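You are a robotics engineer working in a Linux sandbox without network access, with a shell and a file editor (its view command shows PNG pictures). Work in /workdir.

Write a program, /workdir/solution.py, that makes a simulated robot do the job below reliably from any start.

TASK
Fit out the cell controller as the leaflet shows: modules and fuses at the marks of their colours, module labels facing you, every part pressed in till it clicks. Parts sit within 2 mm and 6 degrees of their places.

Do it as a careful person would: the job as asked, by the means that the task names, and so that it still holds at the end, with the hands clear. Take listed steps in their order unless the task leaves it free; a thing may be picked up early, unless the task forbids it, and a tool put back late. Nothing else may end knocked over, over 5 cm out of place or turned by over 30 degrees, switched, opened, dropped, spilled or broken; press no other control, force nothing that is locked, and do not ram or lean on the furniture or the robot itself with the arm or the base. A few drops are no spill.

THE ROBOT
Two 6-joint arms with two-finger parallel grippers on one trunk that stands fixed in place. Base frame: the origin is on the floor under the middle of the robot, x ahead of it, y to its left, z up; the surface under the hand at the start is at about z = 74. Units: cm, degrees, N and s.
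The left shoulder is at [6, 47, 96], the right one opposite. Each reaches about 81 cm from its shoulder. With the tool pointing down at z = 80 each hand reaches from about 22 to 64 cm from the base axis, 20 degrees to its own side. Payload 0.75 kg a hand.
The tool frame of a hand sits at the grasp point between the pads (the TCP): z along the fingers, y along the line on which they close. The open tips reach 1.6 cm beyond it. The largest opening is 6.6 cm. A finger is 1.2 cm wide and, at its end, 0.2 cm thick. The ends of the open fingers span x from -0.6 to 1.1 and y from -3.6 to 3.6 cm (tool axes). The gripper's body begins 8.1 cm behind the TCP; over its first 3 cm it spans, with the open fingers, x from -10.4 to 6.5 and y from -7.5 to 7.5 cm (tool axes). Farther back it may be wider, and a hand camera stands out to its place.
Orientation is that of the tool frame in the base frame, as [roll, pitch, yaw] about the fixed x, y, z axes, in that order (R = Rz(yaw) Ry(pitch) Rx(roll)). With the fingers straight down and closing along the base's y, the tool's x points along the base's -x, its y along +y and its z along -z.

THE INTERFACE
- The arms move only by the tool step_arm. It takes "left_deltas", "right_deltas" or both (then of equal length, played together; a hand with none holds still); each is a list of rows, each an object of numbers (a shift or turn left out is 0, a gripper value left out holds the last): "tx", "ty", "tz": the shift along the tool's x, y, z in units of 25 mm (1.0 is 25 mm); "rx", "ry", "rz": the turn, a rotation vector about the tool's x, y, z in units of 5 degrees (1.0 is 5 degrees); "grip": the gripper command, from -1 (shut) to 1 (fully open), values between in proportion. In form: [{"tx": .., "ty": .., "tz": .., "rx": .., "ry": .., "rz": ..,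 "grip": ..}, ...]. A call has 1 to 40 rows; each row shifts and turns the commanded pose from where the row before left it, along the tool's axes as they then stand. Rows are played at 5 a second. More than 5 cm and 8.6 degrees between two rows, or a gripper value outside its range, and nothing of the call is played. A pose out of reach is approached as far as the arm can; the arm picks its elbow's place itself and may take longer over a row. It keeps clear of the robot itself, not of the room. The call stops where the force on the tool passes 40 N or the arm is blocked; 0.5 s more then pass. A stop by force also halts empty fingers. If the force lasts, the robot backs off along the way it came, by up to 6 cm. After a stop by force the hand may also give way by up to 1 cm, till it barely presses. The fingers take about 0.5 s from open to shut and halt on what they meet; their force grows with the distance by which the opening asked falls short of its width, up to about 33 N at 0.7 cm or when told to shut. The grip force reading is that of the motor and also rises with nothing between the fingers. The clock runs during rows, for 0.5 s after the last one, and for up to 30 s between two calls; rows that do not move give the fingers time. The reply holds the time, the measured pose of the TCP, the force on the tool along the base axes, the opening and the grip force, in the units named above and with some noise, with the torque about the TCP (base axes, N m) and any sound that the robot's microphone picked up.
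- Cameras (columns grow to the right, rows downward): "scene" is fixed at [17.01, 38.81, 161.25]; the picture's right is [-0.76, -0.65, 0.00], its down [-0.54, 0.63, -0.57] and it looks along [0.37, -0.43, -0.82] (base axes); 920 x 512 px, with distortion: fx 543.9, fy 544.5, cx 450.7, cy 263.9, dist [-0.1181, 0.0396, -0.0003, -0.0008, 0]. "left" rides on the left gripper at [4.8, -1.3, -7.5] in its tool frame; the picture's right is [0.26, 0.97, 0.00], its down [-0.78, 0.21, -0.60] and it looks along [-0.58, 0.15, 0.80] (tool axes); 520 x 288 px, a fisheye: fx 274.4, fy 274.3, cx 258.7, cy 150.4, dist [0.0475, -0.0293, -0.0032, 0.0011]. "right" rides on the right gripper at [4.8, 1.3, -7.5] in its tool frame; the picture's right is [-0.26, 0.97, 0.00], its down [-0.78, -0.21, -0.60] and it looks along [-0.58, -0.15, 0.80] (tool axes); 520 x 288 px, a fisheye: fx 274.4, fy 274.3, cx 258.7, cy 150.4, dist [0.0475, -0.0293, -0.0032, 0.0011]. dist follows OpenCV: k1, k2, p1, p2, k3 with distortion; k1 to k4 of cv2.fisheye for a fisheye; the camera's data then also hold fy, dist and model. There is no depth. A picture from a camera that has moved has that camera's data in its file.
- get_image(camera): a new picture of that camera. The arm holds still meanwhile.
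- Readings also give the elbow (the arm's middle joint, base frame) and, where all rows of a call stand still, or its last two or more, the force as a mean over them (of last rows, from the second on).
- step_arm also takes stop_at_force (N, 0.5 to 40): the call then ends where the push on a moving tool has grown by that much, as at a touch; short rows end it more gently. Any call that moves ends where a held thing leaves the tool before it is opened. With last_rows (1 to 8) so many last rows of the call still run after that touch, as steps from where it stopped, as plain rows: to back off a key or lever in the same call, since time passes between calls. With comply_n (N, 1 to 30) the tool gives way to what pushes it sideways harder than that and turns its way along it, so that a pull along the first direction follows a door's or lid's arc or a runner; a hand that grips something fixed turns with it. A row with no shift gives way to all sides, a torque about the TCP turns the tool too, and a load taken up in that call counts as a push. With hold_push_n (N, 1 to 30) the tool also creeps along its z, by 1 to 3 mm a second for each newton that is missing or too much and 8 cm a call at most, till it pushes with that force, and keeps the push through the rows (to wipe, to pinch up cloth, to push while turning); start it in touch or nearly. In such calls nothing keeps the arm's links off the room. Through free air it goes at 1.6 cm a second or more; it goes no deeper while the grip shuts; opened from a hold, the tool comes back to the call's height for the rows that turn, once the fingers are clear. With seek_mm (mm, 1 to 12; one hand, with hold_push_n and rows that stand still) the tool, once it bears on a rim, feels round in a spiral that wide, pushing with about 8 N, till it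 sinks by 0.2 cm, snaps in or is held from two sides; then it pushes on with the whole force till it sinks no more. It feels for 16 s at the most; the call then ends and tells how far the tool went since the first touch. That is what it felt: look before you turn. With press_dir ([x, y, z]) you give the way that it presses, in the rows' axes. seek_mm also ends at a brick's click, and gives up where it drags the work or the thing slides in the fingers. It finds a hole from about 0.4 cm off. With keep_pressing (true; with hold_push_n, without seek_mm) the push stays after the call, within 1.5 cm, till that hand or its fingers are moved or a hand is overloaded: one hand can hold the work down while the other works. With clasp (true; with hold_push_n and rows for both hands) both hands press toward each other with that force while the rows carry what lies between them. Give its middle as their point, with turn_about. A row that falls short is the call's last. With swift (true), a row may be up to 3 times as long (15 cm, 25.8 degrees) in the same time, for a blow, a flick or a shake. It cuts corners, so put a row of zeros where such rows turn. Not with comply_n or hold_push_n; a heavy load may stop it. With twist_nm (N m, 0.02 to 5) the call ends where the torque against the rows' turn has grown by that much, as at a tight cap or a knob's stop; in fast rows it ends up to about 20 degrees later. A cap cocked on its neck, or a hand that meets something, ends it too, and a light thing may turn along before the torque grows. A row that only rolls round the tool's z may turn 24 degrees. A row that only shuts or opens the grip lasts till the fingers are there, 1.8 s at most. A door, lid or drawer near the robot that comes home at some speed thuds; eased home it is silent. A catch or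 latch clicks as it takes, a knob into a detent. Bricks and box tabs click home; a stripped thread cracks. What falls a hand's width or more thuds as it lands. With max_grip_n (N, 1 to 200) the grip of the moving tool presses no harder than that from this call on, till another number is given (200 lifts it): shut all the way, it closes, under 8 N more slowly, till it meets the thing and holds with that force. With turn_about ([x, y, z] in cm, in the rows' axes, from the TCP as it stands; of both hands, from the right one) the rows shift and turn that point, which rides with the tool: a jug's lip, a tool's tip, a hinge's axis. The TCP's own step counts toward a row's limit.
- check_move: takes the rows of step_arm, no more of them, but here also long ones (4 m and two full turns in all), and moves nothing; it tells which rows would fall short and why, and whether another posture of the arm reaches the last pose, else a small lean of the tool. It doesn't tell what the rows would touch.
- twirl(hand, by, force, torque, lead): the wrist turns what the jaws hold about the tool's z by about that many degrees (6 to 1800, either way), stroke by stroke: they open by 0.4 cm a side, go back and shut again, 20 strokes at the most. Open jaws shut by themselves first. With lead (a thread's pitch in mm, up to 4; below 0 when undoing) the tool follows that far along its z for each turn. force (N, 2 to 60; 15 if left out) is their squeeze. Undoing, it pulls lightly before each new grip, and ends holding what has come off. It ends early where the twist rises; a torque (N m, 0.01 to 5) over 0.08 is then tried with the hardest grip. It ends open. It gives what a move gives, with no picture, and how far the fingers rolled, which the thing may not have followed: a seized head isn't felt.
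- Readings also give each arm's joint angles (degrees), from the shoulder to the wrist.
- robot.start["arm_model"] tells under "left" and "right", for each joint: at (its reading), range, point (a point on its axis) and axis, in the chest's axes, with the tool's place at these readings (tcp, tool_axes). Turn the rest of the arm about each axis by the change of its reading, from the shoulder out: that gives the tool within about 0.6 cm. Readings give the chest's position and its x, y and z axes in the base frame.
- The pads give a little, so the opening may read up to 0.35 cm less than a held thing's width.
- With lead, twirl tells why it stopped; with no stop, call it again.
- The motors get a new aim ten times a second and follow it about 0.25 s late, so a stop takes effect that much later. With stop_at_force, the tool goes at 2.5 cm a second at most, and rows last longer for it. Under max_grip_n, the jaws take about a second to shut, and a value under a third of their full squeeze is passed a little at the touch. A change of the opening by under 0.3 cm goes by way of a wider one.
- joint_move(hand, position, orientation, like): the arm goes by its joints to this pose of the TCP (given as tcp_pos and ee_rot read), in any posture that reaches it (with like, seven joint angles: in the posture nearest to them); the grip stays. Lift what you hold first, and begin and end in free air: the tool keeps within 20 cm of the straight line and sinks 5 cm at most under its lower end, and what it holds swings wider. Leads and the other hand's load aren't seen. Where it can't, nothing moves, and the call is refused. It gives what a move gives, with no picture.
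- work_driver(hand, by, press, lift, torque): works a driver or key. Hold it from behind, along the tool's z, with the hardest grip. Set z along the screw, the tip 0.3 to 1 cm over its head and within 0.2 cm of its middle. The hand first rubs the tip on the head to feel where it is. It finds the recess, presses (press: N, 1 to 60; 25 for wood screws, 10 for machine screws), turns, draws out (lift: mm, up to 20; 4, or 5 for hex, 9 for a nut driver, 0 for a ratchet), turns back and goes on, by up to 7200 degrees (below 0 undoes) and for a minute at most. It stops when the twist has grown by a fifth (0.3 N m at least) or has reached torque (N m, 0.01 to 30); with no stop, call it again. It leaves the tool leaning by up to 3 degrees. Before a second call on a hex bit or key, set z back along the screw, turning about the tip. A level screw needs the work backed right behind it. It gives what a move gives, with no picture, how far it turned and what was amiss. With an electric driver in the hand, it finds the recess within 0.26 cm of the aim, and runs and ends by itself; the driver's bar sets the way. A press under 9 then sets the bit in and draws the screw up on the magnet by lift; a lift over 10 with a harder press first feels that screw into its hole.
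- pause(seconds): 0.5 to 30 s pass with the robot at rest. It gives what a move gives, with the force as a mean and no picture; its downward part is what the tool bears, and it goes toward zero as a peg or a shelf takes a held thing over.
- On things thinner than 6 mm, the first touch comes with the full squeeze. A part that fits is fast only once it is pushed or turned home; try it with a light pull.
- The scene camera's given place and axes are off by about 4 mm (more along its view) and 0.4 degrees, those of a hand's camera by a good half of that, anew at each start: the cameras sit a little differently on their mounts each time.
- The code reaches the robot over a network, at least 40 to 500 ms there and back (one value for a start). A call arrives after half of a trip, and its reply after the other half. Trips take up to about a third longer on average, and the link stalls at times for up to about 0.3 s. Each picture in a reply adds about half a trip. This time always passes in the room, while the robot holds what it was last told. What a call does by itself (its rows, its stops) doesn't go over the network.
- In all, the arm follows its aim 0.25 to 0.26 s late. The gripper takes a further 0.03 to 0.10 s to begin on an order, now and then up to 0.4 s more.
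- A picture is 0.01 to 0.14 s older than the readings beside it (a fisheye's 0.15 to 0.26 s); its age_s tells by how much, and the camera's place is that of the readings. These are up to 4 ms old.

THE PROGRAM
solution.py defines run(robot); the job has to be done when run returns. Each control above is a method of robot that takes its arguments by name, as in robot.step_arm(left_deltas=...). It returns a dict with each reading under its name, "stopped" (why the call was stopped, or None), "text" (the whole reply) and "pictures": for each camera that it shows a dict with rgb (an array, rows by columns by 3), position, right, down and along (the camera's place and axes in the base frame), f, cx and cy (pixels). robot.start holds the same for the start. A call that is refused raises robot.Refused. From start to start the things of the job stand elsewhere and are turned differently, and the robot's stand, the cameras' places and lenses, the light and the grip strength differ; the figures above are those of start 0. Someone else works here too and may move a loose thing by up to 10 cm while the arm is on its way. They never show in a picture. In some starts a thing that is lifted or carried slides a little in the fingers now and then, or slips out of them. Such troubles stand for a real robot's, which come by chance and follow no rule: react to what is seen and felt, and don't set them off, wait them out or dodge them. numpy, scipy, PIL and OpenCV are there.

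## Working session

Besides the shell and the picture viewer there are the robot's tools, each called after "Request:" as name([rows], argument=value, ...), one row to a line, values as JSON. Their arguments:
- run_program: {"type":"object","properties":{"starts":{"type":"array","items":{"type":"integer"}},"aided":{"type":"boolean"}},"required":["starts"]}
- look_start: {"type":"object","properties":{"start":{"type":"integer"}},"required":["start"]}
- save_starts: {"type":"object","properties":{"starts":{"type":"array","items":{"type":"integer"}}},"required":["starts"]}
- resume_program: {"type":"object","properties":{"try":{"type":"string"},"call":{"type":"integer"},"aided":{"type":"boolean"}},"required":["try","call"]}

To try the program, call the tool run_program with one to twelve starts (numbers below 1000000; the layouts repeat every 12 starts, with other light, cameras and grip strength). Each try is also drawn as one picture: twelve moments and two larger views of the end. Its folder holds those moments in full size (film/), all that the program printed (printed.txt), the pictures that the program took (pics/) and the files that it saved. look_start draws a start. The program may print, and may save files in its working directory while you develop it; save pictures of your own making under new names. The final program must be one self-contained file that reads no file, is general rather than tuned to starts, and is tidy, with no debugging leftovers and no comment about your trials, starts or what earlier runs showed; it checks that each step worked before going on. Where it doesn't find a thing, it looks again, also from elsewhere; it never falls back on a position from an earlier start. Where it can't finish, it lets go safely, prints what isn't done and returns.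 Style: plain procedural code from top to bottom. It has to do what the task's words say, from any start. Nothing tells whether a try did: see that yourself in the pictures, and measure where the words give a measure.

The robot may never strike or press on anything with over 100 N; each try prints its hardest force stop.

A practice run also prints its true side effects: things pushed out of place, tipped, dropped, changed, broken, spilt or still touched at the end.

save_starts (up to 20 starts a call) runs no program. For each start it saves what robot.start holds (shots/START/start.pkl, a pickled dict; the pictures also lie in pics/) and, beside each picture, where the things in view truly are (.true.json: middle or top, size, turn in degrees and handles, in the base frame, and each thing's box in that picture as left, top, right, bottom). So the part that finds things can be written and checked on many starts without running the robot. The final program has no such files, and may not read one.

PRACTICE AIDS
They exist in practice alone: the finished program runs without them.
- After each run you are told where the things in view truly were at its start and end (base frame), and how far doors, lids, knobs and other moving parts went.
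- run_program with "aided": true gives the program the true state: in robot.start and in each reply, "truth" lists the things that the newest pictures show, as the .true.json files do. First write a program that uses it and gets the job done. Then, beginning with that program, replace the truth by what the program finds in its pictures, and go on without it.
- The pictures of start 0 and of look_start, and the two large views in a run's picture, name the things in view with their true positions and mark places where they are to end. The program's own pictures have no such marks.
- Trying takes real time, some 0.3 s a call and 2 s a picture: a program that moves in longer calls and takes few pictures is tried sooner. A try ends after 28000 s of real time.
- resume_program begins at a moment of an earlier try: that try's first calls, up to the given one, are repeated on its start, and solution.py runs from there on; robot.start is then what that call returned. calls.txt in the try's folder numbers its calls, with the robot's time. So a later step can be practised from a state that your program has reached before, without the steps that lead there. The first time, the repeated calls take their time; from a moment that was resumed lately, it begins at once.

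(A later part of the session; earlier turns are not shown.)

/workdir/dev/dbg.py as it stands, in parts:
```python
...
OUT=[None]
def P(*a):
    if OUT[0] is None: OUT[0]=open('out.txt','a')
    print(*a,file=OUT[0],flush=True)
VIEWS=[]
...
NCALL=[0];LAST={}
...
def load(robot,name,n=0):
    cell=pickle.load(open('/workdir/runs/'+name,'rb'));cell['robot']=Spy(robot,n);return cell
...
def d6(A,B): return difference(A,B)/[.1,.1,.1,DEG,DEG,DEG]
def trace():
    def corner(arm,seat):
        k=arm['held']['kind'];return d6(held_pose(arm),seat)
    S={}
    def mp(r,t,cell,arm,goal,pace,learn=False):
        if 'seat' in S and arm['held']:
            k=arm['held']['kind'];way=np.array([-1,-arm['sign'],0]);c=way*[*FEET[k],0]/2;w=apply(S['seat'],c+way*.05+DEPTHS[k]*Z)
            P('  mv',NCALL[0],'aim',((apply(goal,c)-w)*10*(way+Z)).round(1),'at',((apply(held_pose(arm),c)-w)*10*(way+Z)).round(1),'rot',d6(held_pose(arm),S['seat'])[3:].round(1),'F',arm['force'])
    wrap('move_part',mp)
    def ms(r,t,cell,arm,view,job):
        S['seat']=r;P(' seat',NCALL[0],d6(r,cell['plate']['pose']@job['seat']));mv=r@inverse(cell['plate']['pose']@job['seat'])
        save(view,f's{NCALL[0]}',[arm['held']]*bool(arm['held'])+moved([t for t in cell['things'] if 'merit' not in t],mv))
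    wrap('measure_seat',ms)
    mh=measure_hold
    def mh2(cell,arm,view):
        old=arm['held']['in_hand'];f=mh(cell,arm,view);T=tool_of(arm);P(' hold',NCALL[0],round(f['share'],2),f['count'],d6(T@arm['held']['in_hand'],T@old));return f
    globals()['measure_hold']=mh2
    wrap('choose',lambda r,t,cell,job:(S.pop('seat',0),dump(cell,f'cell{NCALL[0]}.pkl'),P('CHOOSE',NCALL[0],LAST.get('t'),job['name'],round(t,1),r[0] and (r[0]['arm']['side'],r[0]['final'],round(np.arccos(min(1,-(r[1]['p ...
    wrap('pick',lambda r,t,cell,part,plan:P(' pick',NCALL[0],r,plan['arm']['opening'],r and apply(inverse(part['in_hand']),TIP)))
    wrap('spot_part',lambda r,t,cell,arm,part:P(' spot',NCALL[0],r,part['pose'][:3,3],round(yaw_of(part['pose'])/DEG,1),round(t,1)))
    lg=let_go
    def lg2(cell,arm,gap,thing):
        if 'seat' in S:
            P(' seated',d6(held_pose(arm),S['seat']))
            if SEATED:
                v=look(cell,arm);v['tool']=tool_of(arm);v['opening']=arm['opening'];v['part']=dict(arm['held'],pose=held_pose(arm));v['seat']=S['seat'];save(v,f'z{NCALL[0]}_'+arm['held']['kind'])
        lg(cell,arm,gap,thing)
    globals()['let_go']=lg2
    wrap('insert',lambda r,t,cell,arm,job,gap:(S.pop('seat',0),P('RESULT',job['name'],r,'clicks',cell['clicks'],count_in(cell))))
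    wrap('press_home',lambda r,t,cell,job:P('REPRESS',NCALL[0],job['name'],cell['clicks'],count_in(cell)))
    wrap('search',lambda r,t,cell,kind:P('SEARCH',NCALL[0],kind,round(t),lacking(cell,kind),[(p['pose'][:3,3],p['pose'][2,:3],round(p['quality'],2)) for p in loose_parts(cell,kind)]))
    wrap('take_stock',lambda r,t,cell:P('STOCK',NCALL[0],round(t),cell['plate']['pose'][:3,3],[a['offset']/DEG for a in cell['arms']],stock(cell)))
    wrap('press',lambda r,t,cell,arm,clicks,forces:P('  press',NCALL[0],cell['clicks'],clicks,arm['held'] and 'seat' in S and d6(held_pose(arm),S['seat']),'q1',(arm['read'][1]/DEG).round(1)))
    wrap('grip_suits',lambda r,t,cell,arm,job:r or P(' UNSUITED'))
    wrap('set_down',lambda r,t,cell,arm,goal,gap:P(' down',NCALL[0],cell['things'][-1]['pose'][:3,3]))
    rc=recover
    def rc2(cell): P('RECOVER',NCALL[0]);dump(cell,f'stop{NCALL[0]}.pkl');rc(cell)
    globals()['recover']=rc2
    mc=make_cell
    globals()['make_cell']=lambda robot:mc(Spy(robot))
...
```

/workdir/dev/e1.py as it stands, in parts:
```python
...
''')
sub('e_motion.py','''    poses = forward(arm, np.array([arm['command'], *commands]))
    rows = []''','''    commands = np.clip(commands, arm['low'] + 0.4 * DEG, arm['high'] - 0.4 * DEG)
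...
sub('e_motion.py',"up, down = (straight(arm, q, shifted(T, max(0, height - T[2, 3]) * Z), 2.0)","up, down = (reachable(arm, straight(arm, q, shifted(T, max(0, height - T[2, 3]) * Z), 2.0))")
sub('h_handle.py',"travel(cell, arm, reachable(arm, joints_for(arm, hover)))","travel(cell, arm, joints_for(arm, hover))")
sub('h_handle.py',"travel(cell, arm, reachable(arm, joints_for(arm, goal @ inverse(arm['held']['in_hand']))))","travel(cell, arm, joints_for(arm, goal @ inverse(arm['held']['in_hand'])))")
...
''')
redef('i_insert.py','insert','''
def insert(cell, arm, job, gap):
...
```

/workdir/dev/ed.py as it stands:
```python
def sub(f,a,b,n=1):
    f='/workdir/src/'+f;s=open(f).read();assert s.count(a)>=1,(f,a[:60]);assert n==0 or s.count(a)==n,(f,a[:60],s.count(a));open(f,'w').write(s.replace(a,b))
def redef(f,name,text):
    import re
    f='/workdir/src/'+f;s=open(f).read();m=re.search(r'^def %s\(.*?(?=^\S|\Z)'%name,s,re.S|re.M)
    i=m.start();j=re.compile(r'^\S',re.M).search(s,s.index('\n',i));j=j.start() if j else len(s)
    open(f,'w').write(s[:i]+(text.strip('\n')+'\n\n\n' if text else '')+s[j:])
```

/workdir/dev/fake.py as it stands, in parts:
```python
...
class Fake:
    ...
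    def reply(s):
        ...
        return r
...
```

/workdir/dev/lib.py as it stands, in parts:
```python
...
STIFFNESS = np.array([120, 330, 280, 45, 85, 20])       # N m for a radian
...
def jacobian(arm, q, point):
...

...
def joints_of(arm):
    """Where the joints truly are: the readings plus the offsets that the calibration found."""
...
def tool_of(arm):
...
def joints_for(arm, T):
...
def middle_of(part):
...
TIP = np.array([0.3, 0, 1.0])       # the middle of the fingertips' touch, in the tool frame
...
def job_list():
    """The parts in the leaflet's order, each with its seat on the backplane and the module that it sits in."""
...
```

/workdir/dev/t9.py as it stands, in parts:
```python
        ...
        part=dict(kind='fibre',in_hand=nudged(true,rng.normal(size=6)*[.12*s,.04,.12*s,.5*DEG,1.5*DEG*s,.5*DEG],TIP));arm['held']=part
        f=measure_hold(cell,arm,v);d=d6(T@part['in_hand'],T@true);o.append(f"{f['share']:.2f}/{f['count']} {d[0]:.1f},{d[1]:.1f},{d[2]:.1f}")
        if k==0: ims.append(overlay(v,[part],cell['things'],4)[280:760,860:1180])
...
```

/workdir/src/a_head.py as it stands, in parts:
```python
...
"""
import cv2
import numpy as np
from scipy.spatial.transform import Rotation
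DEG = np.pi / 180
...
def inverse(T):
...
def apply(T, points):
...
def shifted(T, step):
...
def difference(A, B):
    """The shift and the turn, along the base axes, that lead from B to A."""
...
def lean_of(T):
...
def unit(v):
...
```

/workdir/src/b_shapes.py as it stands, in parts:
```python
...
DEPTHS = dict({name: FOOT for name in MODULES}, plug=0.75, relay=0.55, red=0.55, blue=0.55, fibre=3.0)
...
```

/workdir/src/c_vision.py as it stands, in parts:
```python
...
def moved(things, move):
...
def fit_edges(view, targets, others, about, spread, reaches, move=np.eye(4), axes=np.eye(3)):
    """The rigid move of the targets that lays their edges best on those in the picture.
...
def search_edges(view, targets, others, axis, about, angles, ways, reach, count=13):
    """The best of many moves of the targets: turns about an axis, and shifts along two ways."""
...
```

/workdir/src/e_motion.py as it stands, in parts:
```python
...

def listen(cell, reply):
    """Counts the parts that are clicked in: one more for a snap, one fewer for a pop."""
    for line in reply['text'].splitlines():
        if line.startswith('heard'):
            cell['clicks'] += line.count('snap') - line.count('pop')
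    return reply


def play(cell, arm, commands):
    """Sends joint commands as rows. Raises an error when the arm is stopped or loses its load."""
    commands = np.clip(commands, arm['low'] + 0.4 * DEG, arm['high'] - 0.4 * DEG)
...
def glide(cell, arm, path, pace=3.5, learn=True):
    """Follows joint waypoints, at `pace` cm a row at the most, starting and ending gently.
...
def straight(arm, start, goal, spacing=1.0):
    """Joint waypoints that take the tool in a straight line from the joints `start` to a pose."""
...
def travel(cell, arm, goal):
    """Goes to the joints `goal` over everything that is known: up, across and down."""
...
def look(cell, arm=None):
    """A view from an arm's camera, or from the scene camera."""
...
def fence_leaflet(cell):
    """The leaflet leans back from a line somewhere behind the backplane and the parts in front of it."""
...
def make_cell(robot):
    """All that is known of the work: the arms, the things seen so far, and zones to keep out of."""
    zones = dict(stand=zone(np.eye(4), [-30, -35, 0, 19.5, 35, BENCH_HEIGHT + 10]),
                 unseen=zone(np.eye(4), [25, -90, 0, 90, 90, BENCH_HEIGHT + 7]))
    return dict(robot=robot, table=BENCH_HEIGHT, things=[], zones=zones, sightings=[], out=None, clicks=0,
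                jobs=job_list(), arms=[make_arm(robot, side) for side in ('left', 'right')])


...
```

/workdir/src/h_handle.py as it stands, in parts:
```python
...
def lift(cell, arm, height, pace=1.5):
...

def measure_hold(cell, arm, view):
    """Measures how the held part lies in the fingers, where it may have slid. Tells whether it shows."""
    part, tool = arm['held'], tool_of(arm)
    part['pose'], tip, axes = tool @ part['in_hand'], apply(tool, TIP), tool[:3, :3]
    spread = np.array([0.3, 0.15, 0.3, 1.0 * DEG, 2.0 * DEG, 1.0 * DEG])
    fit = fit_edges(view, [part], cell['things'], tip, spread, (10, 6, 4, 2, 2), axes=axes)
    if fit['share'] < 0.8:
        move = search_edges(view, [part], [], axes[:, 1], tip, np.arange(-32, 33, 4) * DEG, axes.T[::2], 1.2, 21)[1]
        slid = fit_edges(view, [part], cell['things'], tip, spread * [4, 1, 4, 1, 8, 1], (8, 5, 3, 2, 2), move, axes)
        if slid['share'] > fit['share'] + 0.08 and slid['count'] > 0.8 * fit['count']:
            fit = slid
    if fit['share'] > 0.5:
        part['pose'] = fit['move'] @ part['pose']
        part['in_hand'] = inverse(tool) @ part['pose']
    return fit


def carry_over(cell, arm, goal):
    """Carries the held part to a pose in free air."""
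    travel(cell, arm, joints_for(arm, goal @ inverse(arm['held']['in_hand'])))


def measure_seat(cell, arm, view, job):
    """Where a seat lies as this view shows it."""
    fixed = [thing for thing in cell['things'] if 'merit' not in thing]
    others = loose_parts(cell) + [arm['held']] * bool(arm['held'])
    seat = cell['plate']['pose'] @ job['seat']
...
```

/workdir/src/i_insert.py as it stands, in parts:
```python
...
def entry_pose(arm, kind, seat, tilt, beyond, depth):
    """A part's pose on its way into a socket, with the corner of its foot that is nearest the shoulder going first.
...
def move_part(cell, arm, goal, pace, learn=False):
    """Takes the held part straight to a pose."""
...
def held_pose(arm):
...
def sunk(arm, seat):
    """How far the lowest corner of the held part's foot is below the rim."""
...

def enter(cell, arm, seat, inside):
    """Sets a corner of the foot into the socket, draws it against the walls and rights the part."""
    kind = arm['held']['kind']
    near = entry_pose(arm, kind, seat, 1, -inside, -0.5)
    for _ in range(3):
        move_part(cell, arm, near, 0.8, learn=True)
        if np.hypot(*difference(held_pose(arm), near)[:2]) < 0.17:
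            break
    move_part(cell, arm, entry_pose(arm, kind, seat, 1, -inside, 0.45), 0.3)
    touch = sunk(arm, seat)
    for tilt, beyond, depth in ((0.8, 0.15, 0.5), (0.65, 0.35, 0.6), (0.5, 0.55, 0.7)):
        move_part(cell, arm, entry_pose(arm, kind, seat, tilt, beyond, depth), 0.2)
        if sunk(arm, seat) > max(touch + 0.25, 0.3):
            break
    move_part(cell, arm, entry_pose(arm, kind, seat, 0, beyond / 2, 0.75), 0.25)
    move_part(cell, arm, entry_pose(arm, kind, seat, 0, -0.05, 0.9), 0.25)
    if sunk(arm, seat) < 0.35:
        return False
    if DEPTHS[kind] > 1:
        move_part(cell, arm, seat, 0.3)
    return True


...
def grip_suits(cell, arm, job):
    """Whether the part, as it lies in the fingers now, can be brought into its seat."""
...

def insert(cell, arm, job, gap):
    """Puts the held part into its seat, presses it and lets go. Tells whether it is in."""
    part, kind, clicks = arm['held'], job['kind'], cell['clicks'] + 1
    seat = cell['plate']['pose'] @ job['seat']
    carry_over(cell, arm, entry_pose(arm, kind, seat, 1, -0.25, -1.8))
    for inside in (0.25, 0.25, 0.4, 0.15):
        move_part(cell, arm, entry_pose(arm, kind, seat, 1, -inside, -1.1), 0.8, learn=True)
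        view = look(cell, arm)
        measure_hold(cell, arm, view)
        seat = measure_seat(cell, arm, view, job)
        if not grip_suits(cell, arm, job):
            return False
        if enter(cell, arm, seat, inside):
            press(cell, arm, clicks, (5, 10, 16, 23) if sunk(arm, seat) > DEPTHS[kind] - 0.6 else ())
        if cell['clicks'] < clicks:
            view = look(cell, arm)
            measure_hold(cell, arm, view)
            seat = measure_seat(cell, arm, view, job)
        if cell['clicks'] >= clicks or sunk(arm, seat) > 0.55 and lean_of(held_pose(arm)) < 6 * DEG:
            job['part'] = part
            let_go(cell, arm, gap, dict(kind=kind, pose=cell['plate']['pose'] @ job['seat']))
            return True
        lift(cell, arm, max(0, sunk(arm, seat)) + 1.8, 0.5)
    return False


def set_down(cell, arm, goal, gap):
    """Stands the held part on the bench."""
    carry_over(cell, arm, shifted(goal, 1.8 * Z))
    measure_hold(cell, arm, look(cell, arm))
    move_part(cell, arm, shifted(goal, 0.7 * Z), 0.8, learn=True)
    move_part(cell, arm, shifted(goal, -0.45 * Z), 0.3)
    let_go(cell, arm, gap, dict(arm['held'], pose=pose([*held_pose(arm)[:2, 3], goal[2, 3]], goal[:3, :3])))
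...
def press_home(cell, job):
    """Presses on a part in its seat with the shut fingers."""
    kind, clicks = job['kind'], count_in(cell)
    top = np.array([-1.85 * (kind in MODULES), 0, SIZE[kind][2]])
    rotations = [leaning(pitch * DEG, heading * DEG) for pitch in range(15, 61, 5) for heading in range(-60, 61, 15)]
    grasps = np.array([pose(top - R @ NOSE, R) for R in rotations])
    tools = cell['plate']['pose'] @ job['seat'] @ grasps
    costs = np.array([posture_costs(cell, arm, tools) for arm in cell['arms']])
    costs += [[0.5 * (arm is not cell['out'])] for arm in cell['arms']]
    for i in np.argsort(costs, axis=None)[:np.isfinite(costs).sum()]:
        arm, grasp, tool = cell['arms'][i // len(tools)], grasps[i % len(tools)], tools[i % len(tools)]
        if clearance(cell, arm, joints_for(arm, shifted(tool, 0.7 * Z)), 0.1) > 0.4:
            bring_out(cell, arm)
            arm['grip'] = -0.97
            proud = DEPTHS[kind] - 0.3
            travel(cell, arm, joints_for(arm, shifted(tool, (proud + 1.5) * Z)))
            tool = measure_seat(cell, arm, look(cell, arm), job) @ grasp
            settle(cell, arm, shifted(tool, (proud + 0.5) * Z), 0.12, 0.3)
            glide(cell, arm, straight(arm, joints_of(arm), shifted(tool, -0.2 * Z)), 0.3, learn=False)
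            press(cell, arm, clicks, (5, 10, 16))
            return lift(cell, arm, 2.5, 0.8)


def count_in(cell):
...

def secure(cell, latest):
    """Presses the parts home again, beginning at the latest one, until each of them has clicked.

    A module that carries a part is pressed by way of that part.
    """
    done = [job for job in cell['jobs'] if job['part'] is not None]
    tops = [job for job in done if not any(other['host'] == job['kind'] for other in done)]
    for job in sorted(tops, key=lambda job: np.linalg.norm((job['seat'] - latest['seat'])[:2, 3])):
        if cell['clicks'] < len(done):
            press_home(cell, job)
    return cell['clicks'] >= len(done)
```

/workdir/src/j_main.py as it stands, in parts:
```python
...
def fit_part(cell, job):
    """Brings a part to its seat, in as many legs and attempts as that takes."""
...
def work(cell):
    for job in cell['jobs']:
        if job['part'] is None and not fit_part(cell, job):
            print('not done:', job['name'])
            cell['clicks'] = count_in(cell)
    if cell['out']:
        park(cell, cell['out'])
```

View /workdir/v/a.png

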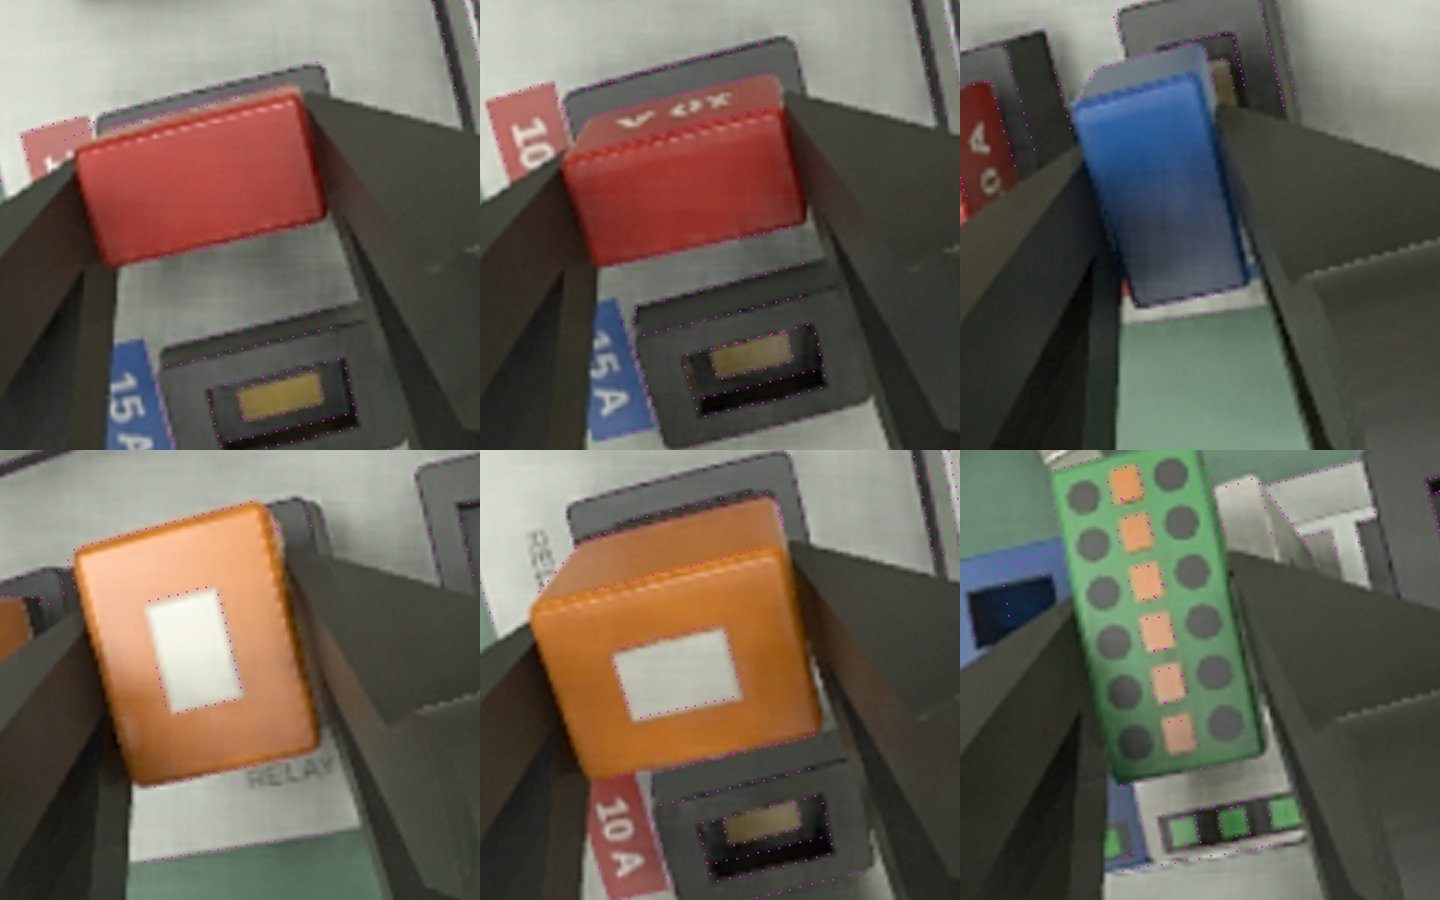

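```bash
cd /workdir/dev && python3 - <<'E'
from ed import *
redef('h_handle.py','measure_hold','''
def measure_hold(cell, arm, view):
    """Measures how the held part lies in the fingers, where it may have slid. Gives the fit."""
    part, tool = arm['held'], tool_of(arm)
    part['pose'], tip, axes = tool @ part['in_hand'], apply(tool, TIP), tool[:3, :3]
    closing = axes[:, 1]
    ways = closing, unit(np.cross(closing, tip - view['camera'][:3, 3]))
    spread = np.array([0.25, 0.15, 0.25, 1.0 * DEG, 2.0 * DEG, 1.0 * DEG])

    def fit_near(move, looseness):
        angles = np.array([0, -3, 3]) * DEG
        move = search_edges(view, moved([part], move), [], closing, tip, angles, ways, 0.4, 17)[1] @ move
        return fit_edges(view, [part], cell['things'], tip, spread * looseness, (4, 3, 2, 2), move, axes)

    fits = [fit_edges(view, [part], cell['things'], tip, spread, (8, 5, 3, 2, 2), axes=axes), fit_near(np.eye(4), 1)]
    fit = max(fits, key=lambda each: each['share'])
    if fit['share'] < 0.75:
        move = search_edges(view, [part], [], closing, tip, np.arange(-32, 33, 4) * DEG, axes.T[::2], 1.2, 21)[1]
        slid = fit_near(move, [3, 1, 3, 1, 6, 1])
        if slid['share'] > max(0.7, fit['share'] + 0.15) and slid['count'] > fit['count']:
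            fit = slid
    if fit['share'] > 0.5:
        part['pose'] = fit['move'] @ part['pose']
        part['in_hand'] = inverse(tool) @ part['pose']
    return fit
''')
redef('i_insert.py','enter','''
def enter(cell, arm, seat, inside):
    """Sets a corner of the foot into the socket, draws it against the walls and rights the part."""
    kind = arm['held']['kind']
    near = entry_pose(arm, kind, seat, 1, -inside, -0.5)
    for _ in range(3):
        move_part(cell, arm, near, 0.8, learn=True)
        if np.hypot(*difference(held_pose(arm), near)[:2]) < 0.17:
            break
    move_part(cell, arm, entry_pose(arm, kind, seat, 1, -inside, 0.45), 0.3)
    touch = sunk(arm, seat)
    for tilt, beyond, depth in ((0.8, 0.15, 0.5), (0.65, 0.35, 0.6), (0.5, 0.55, 0.7)):
        move_part(cell, arm, entry_pose(arm, kind, seat, tilt, beyond, depth), 0.2)
        if sunk(arm, seat) > max(touch + 0.25, 0.3):
            break
    move_part(cell, arm, entry_pose(arm, kind, seat, 0, beyond / 2, 0.75), 0.25)
    move_part(cell, arm, entry_pose(arm, kind, seat, 0, -0.05, 0.9), 0.25)
    if kind == 'fibre' and sunk(arm, seat) > 0.4:
        move_part(cell, arm, entry_pose(arm, kind, seat, 0, -0.05, 2.0), 0.3)
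''')
redef('i_insert.py','press','''
def press(cell, arm):
    """Presses the fingertips straight down, and once more and harder if nothing clicks."""
    rest = arm['command'].copy()
    lever = jacobian(arm, joints_of(arm), apply(tool_of(arm), TIP))[2] / 100
    for force in (13, 22):
        play(cell, arm, rest - np.outer([0.25, 0.5, 0.75, 1, 1, 1, 0.6, 0.3, 0], force * lever / STIFFNESS))
        if cell['sounds'][-1:] == ['snap']:
            return
''')
redef('e_motion.py','listen','''
def listen(cell, reply):
    """Notes the snaps of parts that click in and the pops of parts that come unlatched."""
    for line in reply['text'].splitlines():
        if line.startswith('heard'):
            sounds = re.findall('snap|pop', line)
            cell['sounds'] += sounds
            cell['unlatched'] = max(0, cell['unlatched'] + sounds.count('pop') - sounds.count('snap'))
    return reply
''')
sub('a_head.py','import cv2\n','import re\n\nimport cv2\n')
sub('e_motion.py',"out=None, clicks=0,\n                jobs=","out=None,\n                sounds=[], unlatched=0, jobs=")
redef('i_insert.py','insert','''
def insert(cell, arm, job, gap):
    """Puts the held part into its seat, presses it home and lets go. Tells whether it is in.

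    A transceiver is let go half way down its cage, since the arm cannot follow it to the end.
    """
    kind, unlatched = job['kind'], cell['unlatched']
    seat = cell['plate']['pose'] @ job['seat']
    carry_over(cell, arm, entry_pose(arm, kind, seat, 1, -0.25, -1.8))
    for inside in (0.25, 0.3, 0.4, 0.15):
        move_part(cell, arm, entry_pose(arm, kind, seat, 1, -inside, -1.1), 0.8, learn=True)
        view = look(cell, arm)
        measure_hold(cell, arm, view)
        seat = measure_seat(cell, arm, view, job)
        if not grip_suits(cell, arm, job):
            return False
        cell['sounds'] = []
        enter(cell, arm, seat, inside)
        if kind == 'fibre':
            home = sunk(arm, seat) > 0.8
        else:
            press(cell, arm)
            home = sunk(arm, seat) > DEPTHS[kind] - (0.45 if 'snap' in cell['sounds'] else 0.2)
            home |= 'snap' in cell['sounds'] and not job['host']
        if home and np.hypot(*difference(held_pose(arm), seat)[:2]) < 0.65:
            job['part'] = dict(kind=kind, pose=cell['plate']['pose'] @ job['seat'])
            cell['unlatched'] = unlatched + (kind == 'fibre' or cell['sounds'][-1:] != ['snap'])
            let_go(cell, arm, gap, job['part'])
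            return True
        lift(cell, arm, max(0, sunk(arm, seat)) + 1.8, 0.5)
    return False
''')
sub('i_insert.py',"    kind, clicks = job['kind'], count_in(cell)\n","    kind = job['kind']\n")
sub('i_insert.py',"            proud = DEPTHS[kind] - 0.3\n            travel(cell, arm, joints_for(arm, shifted(tool, (proud + 1.5) * Z)))","            travel(cell, arm, joints_for(arm, shifted(tool, 2.8 * Z)))")
sub('i_insert.py',"shifted(tool, (proud + 0.5) * Z), 0.12, 0.3)","shifted(tool, 1.2 * Z), 0.12, 0.4)")
sub('i_insert.py',"            glide(cell, arm, straight(arm, joints_of(arm), shifted(tool, -0.2 * Z)), 0.3, learn=False)\n            press(cell, arm, clicks, (5, 10, 16))",
"            cell['sounds'] = []\n            glide(cell, arm, straight(arm, joints_of(arm), shifted(tool, -0.1 * Z)), 0.3, learn=False)\n            press(cell, arm)")
redef('i_insert.py','count_in','')
redef('i_insert.py','secure','''
def secure(cell, latest):
    """Presses the latest part and its neighbours from above for as long as some part is unlatched.

    A module that carries a part is pressed by way of that part. Two clicks at once sound as one,
    so a round of presses without a new pop ends the matter too.
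    """
    done = [job for job in cell['jobs'] if job['part']]
    away = {job['name']: np.linalg.norm((job['seat'] - latest['seat'])[:2, 3]) for job in done}
    tops = [job for job in done if away[job['name']] < 10 and not any(j['host'] == job['kind'] for j in done)]
    for _ in range(3):
        popped = False
        for job in sorted(tops, key=lambda job: away[job['name']]):
            if cell['unlatched']:
                before = cell['unlatched']
                press_home(cell, job)
                popped |= cell['unlatched'] > before or cell['sounds'][-1:] == ['pop']
        if not popped:
            break
    cell['unlatched'] = 0
    return not popped
''')
sub('j_main.py',"            cell['clicks'] = count_in(cell)\n","")
s=open('dbg.py').read()
s=s.replace("'clicks',cell['clicks'],count_in(cell))","cell['sounds'],cell['unlatched'])").replace("cell['clicks'],count_in(cell))","cell['sounds'],cell['unlatched'])")
s=s.replace("lambda r,t,cell,arm,clicks,forces:P('  press',NCALL[0],cell['clicks'],clicks,","lambda r,t,cell,arm:P('  press',NCALL[0],")
s=s.replace("        old=arm['held']['in_hand'];f=mh(cell,arm,view);","        old=arm['held']['in_hand'];view['prior']=(arm['side'],arm['held']['kind'],old,arm['opening']);f=mh(cell,arm,view);")
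s=s.replace("d6(T@arm['held']['in_hand'],T@old));return f","d6(T@arm['held']['in_hand'],T@old),true_of(arm['held']));return f")
s=s.replace("def trace():","""def true_of(part):
    m=middle_of(part);L=[t for t in LAST.get('truth',[]) if np.linalg.norm(t['centre']-m)<1.5]
    if not L: return ''
    t=min(L,key=lambda t:np.linalg.norm(t['centre']-m));return f"true-est {(t['centre']-m)*10} tilt {t.get('tilt')}/{lean_of(part['pose'])/DEG:.0f}"
def trace():""")
s=s.replace("r[0]['width'],np.array(r[0]['gaps'])","float(r[0]['width']),np.array(r[0]['gaps'])")
s=s.replace("    print(*a,file=OUT[0],flush=True)","    print(' '.join(map(str,a)).replace('np.float64','').replace('array','').replace('step_arm ',''),file=OUT[0],flush=True)")
open('dbg.py','w').write(s)
E
cd .. && ./mk.sh && cd dev && python3 t9.py && cat > exp5.py <<'E'
trace()
lg0=let_go
def lg3(cell,arm,gap,thing):
    if thing['kind']=='plug' and 'merit' not in thing and 'pop' in cell['sounds']:
        P('PULL',cell['sounds']);rest=arm['command'].copy();lever=jacobian(arm,joints_of(arm),apply(tool_of(arm),TIP))[2]/100;z=tool_of(arm)[2,3];s=list(cell['sounds']);u=cell['unlatched']
        for f in (6,9,12,15,18,21,24):
            play(cell,arm,np.linspace(arm['command'],rest+f*lever/STIFFNESS,3)[1:]);dz=tool_of(arm)[2,3]-z;P('  pull',f,round(dz*10,1),arm['force'])
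            if dz>.35 or len(cell['sounds'])>len(s): break
        look(cell,arm);P([(t['name'][:8],t['centre']) for t in LAST['truth'] if t['centre'][2]>78 and abs(t['centre'][1]-thing['pose'][1,3])<2])
        play(cell,arm,np.linspace(arm['command'],rest,4)[1:]);press(cell,arm);cell['unlatched']=u
    lg0(cell,arm,gap,thing)
let_go=lg3
def run(robot):
    cell=load(robot,'017_start4/cell251.pkl',251);cell['jobs']=job_list();cell['sounds']=[];cell['unlatched']=2
    cell['zones']=dict(stand=cell['zones'][0]);fence_leaflet(cell)
    for j in cell['jobs'][:5]: j['part']=[t for t in cell['things'] if t['kind']==j['kind']][0]
    cell['out']=cell['arms'][1]
    secure(cell,cell['jobs'][3])
    for job in cell['jobs'][5:]:
        if not fit_part(cell,job) or NCALL[0]>760: print('not done',job['name']);break
E
cd .. && ./mk.sh exp5
```

```text
373 0.99/76 -1.0,0.6,1.5 | 0.99/76 -1.1,0.6,1.8 | 0.99/76 -1.0,0.5,1.6 | 0.99/75 -1.0,0.6,1.5 | 0.99/76 -1.4,0.7,2.1 | 0.57/39 -3.2,0.9,-5.9 | 0.91/70 -0.3,0.2,0.2
386 0.97/74 -0.0,-0.0,-0.1 | 0.97/77 -0.0,-0.2,-0.2 | 0.97/76 0.1,-0.2,-0.5 | 0.96/75 0.2,-0.3,-0.4 | 0.38/36 4.8,0.3,6.9 | 0.47/42 6.7,0.6,1.9 | 0.96/75 0.1,-0.3,-0.4
401 0.97/67 -0.1,0.9,-0.6 | 0.97/63 0.1,0.3,-0.3 | 1.00/64 -0.2,0.3,0.4 | 0.97/63 0.0,0.1,-0.5 | 0.96/64 0.0,0.3,-0.5 | 0.80/49 3.2,0.4,-1.3 | 0.92/60 -0.3,-0.4,0.0
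295 0.91/61 -0.1,-0.3,0.0 | 0.91/61 0.5,-0.0,0.5 | 0.91/61 0.4,-0.1,0.1 | 0.91/61 -0.1,-0.3,0.5 | 0.94/63 -0.3,-0.6,0.6 | 0.90/62 -0.7,-1.1,2.5 | 0.91/59 1.4,0.5,-2.0
383 0.94/64 0.2,-0.2,-0.1 | 0.94/65 -0.4,-0.0,-0.1 | 0.94/64 0.1,-0.2,-0.3 | 0.94/64 -0.0,-0.6,-0.4 | 0.68/46 -6.0,0.8,1.8 | 0.78/53 -11.9,0.4,4.2 | 0.94/65 -0.3,-0.0,-0.0
310 0.85/29 -1.2,-1.0,0.8 | 0.91/30 -1.1,0.2,1.0 | 0.90/27 0.5,0.3,0.8 | 0.90/26 0.8,0.4,0.5 | 0.83/25 -3.6,-0.5,1.3 | 0.42/26 13.9,-0.1,6.5 | 0.90/28 0.1,-0.4,0.7
```

Request:
resume_program(try="017_start4", call=251, aided=true)

```text
start 4: the program ran to its end; ended at 1609 s after 422 calls; force stops 0; side effects: none; picture: runs/020_start4/film.png
truly, at the start (base frame, cm): power module middle [42.1, 14.3, 77.0], turned -82.0 degrees; terminal plug middle [42.6, -21.2, 75.3], turned -81.0 degrees; network module middle [49.1, 23.7, 77.0], turned -74.0 degrees; input module middle [38.9, 24.3, 77.0], turned -60.0 degrees; terminal plug middle [46.9, -26.8, 75.3], turned -73.0 degrees; drive module middle [50.7, 14.0, 77.0], turned -79.0 degrees; terminal plug middle [45.3, -32.5, 75.3], turned -110.0 degrees; safety module middle [63.1, 14.4, 77.0], turned -90.0 degrees; terminal plug middle [44.4, -40.2, 75.3], turned -117.0 degrees; fibre transceiver middle [65.9, 23.6, 77.0], turned -90.0 degrees; fibre transceiver middle [65.9, 19.6, 77.0], turned -90.0 degrees; relay middle [54.6, -22.2, 76.0], turned -57.0 degrees; relay middle [57.3, -28.9, 76.0], turned -87.0 degrees; relay middle [54.5, -37.3, 76.0], turned -114.0 degrees; plug-in fuse middle [63.5, -21.7, 75.3], turned -117.0 degrees; plug-in fuse middle [52.0, -28.7, 75.3], turned -113.0 degrees
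truly, at the end (base frame, cm): power module middle [58.9, 3.2, 78.3], turned -90.0 degrees; terminal plug middle [59.3, -10.6, 82.0], turned -90.0 degrees; network module middle [58.9, -1.4, 78.3], turned -90.0 degrees; input module middle [58.9, -6.0, 78.5], turned -90.0 degrees; terminal plug middle [59.3, -15.2, 81.9], turned -90.0 degrees; drive module middle [58.9, -10.6, 78.5], turned -90.0 degrees; terminal plug middle [59.3, 3.2, 81.9], turned -90.0 degrees; safety module middle [58.9, -15.2, 78.3], turned -90.0 degrees; terminal plug middle [59.3, -6.0, 82.0], turned -90.0 degrees; fibre transceiver middle [60.6, -1.4, 80.9], turned -90.0 degrees; fibre transceiver middle [58.0, -1.4, 80.9], turned -90.0 degrees; relay middle [51.1, -6.0, 77.6], turned -90.0 degrees; relay middle [51.1, -1.4, 77.6], turned -90.0 degrees; relay middle [51.1, 3.3, 77.6], turned -90.0 degrees; plug-in fuse middle [51.1, -11.2, 76.9], turned -90.0 degrees; plug-in fuse middle [51.2, -15.4, 76.9], turned -90.0 degrees
```

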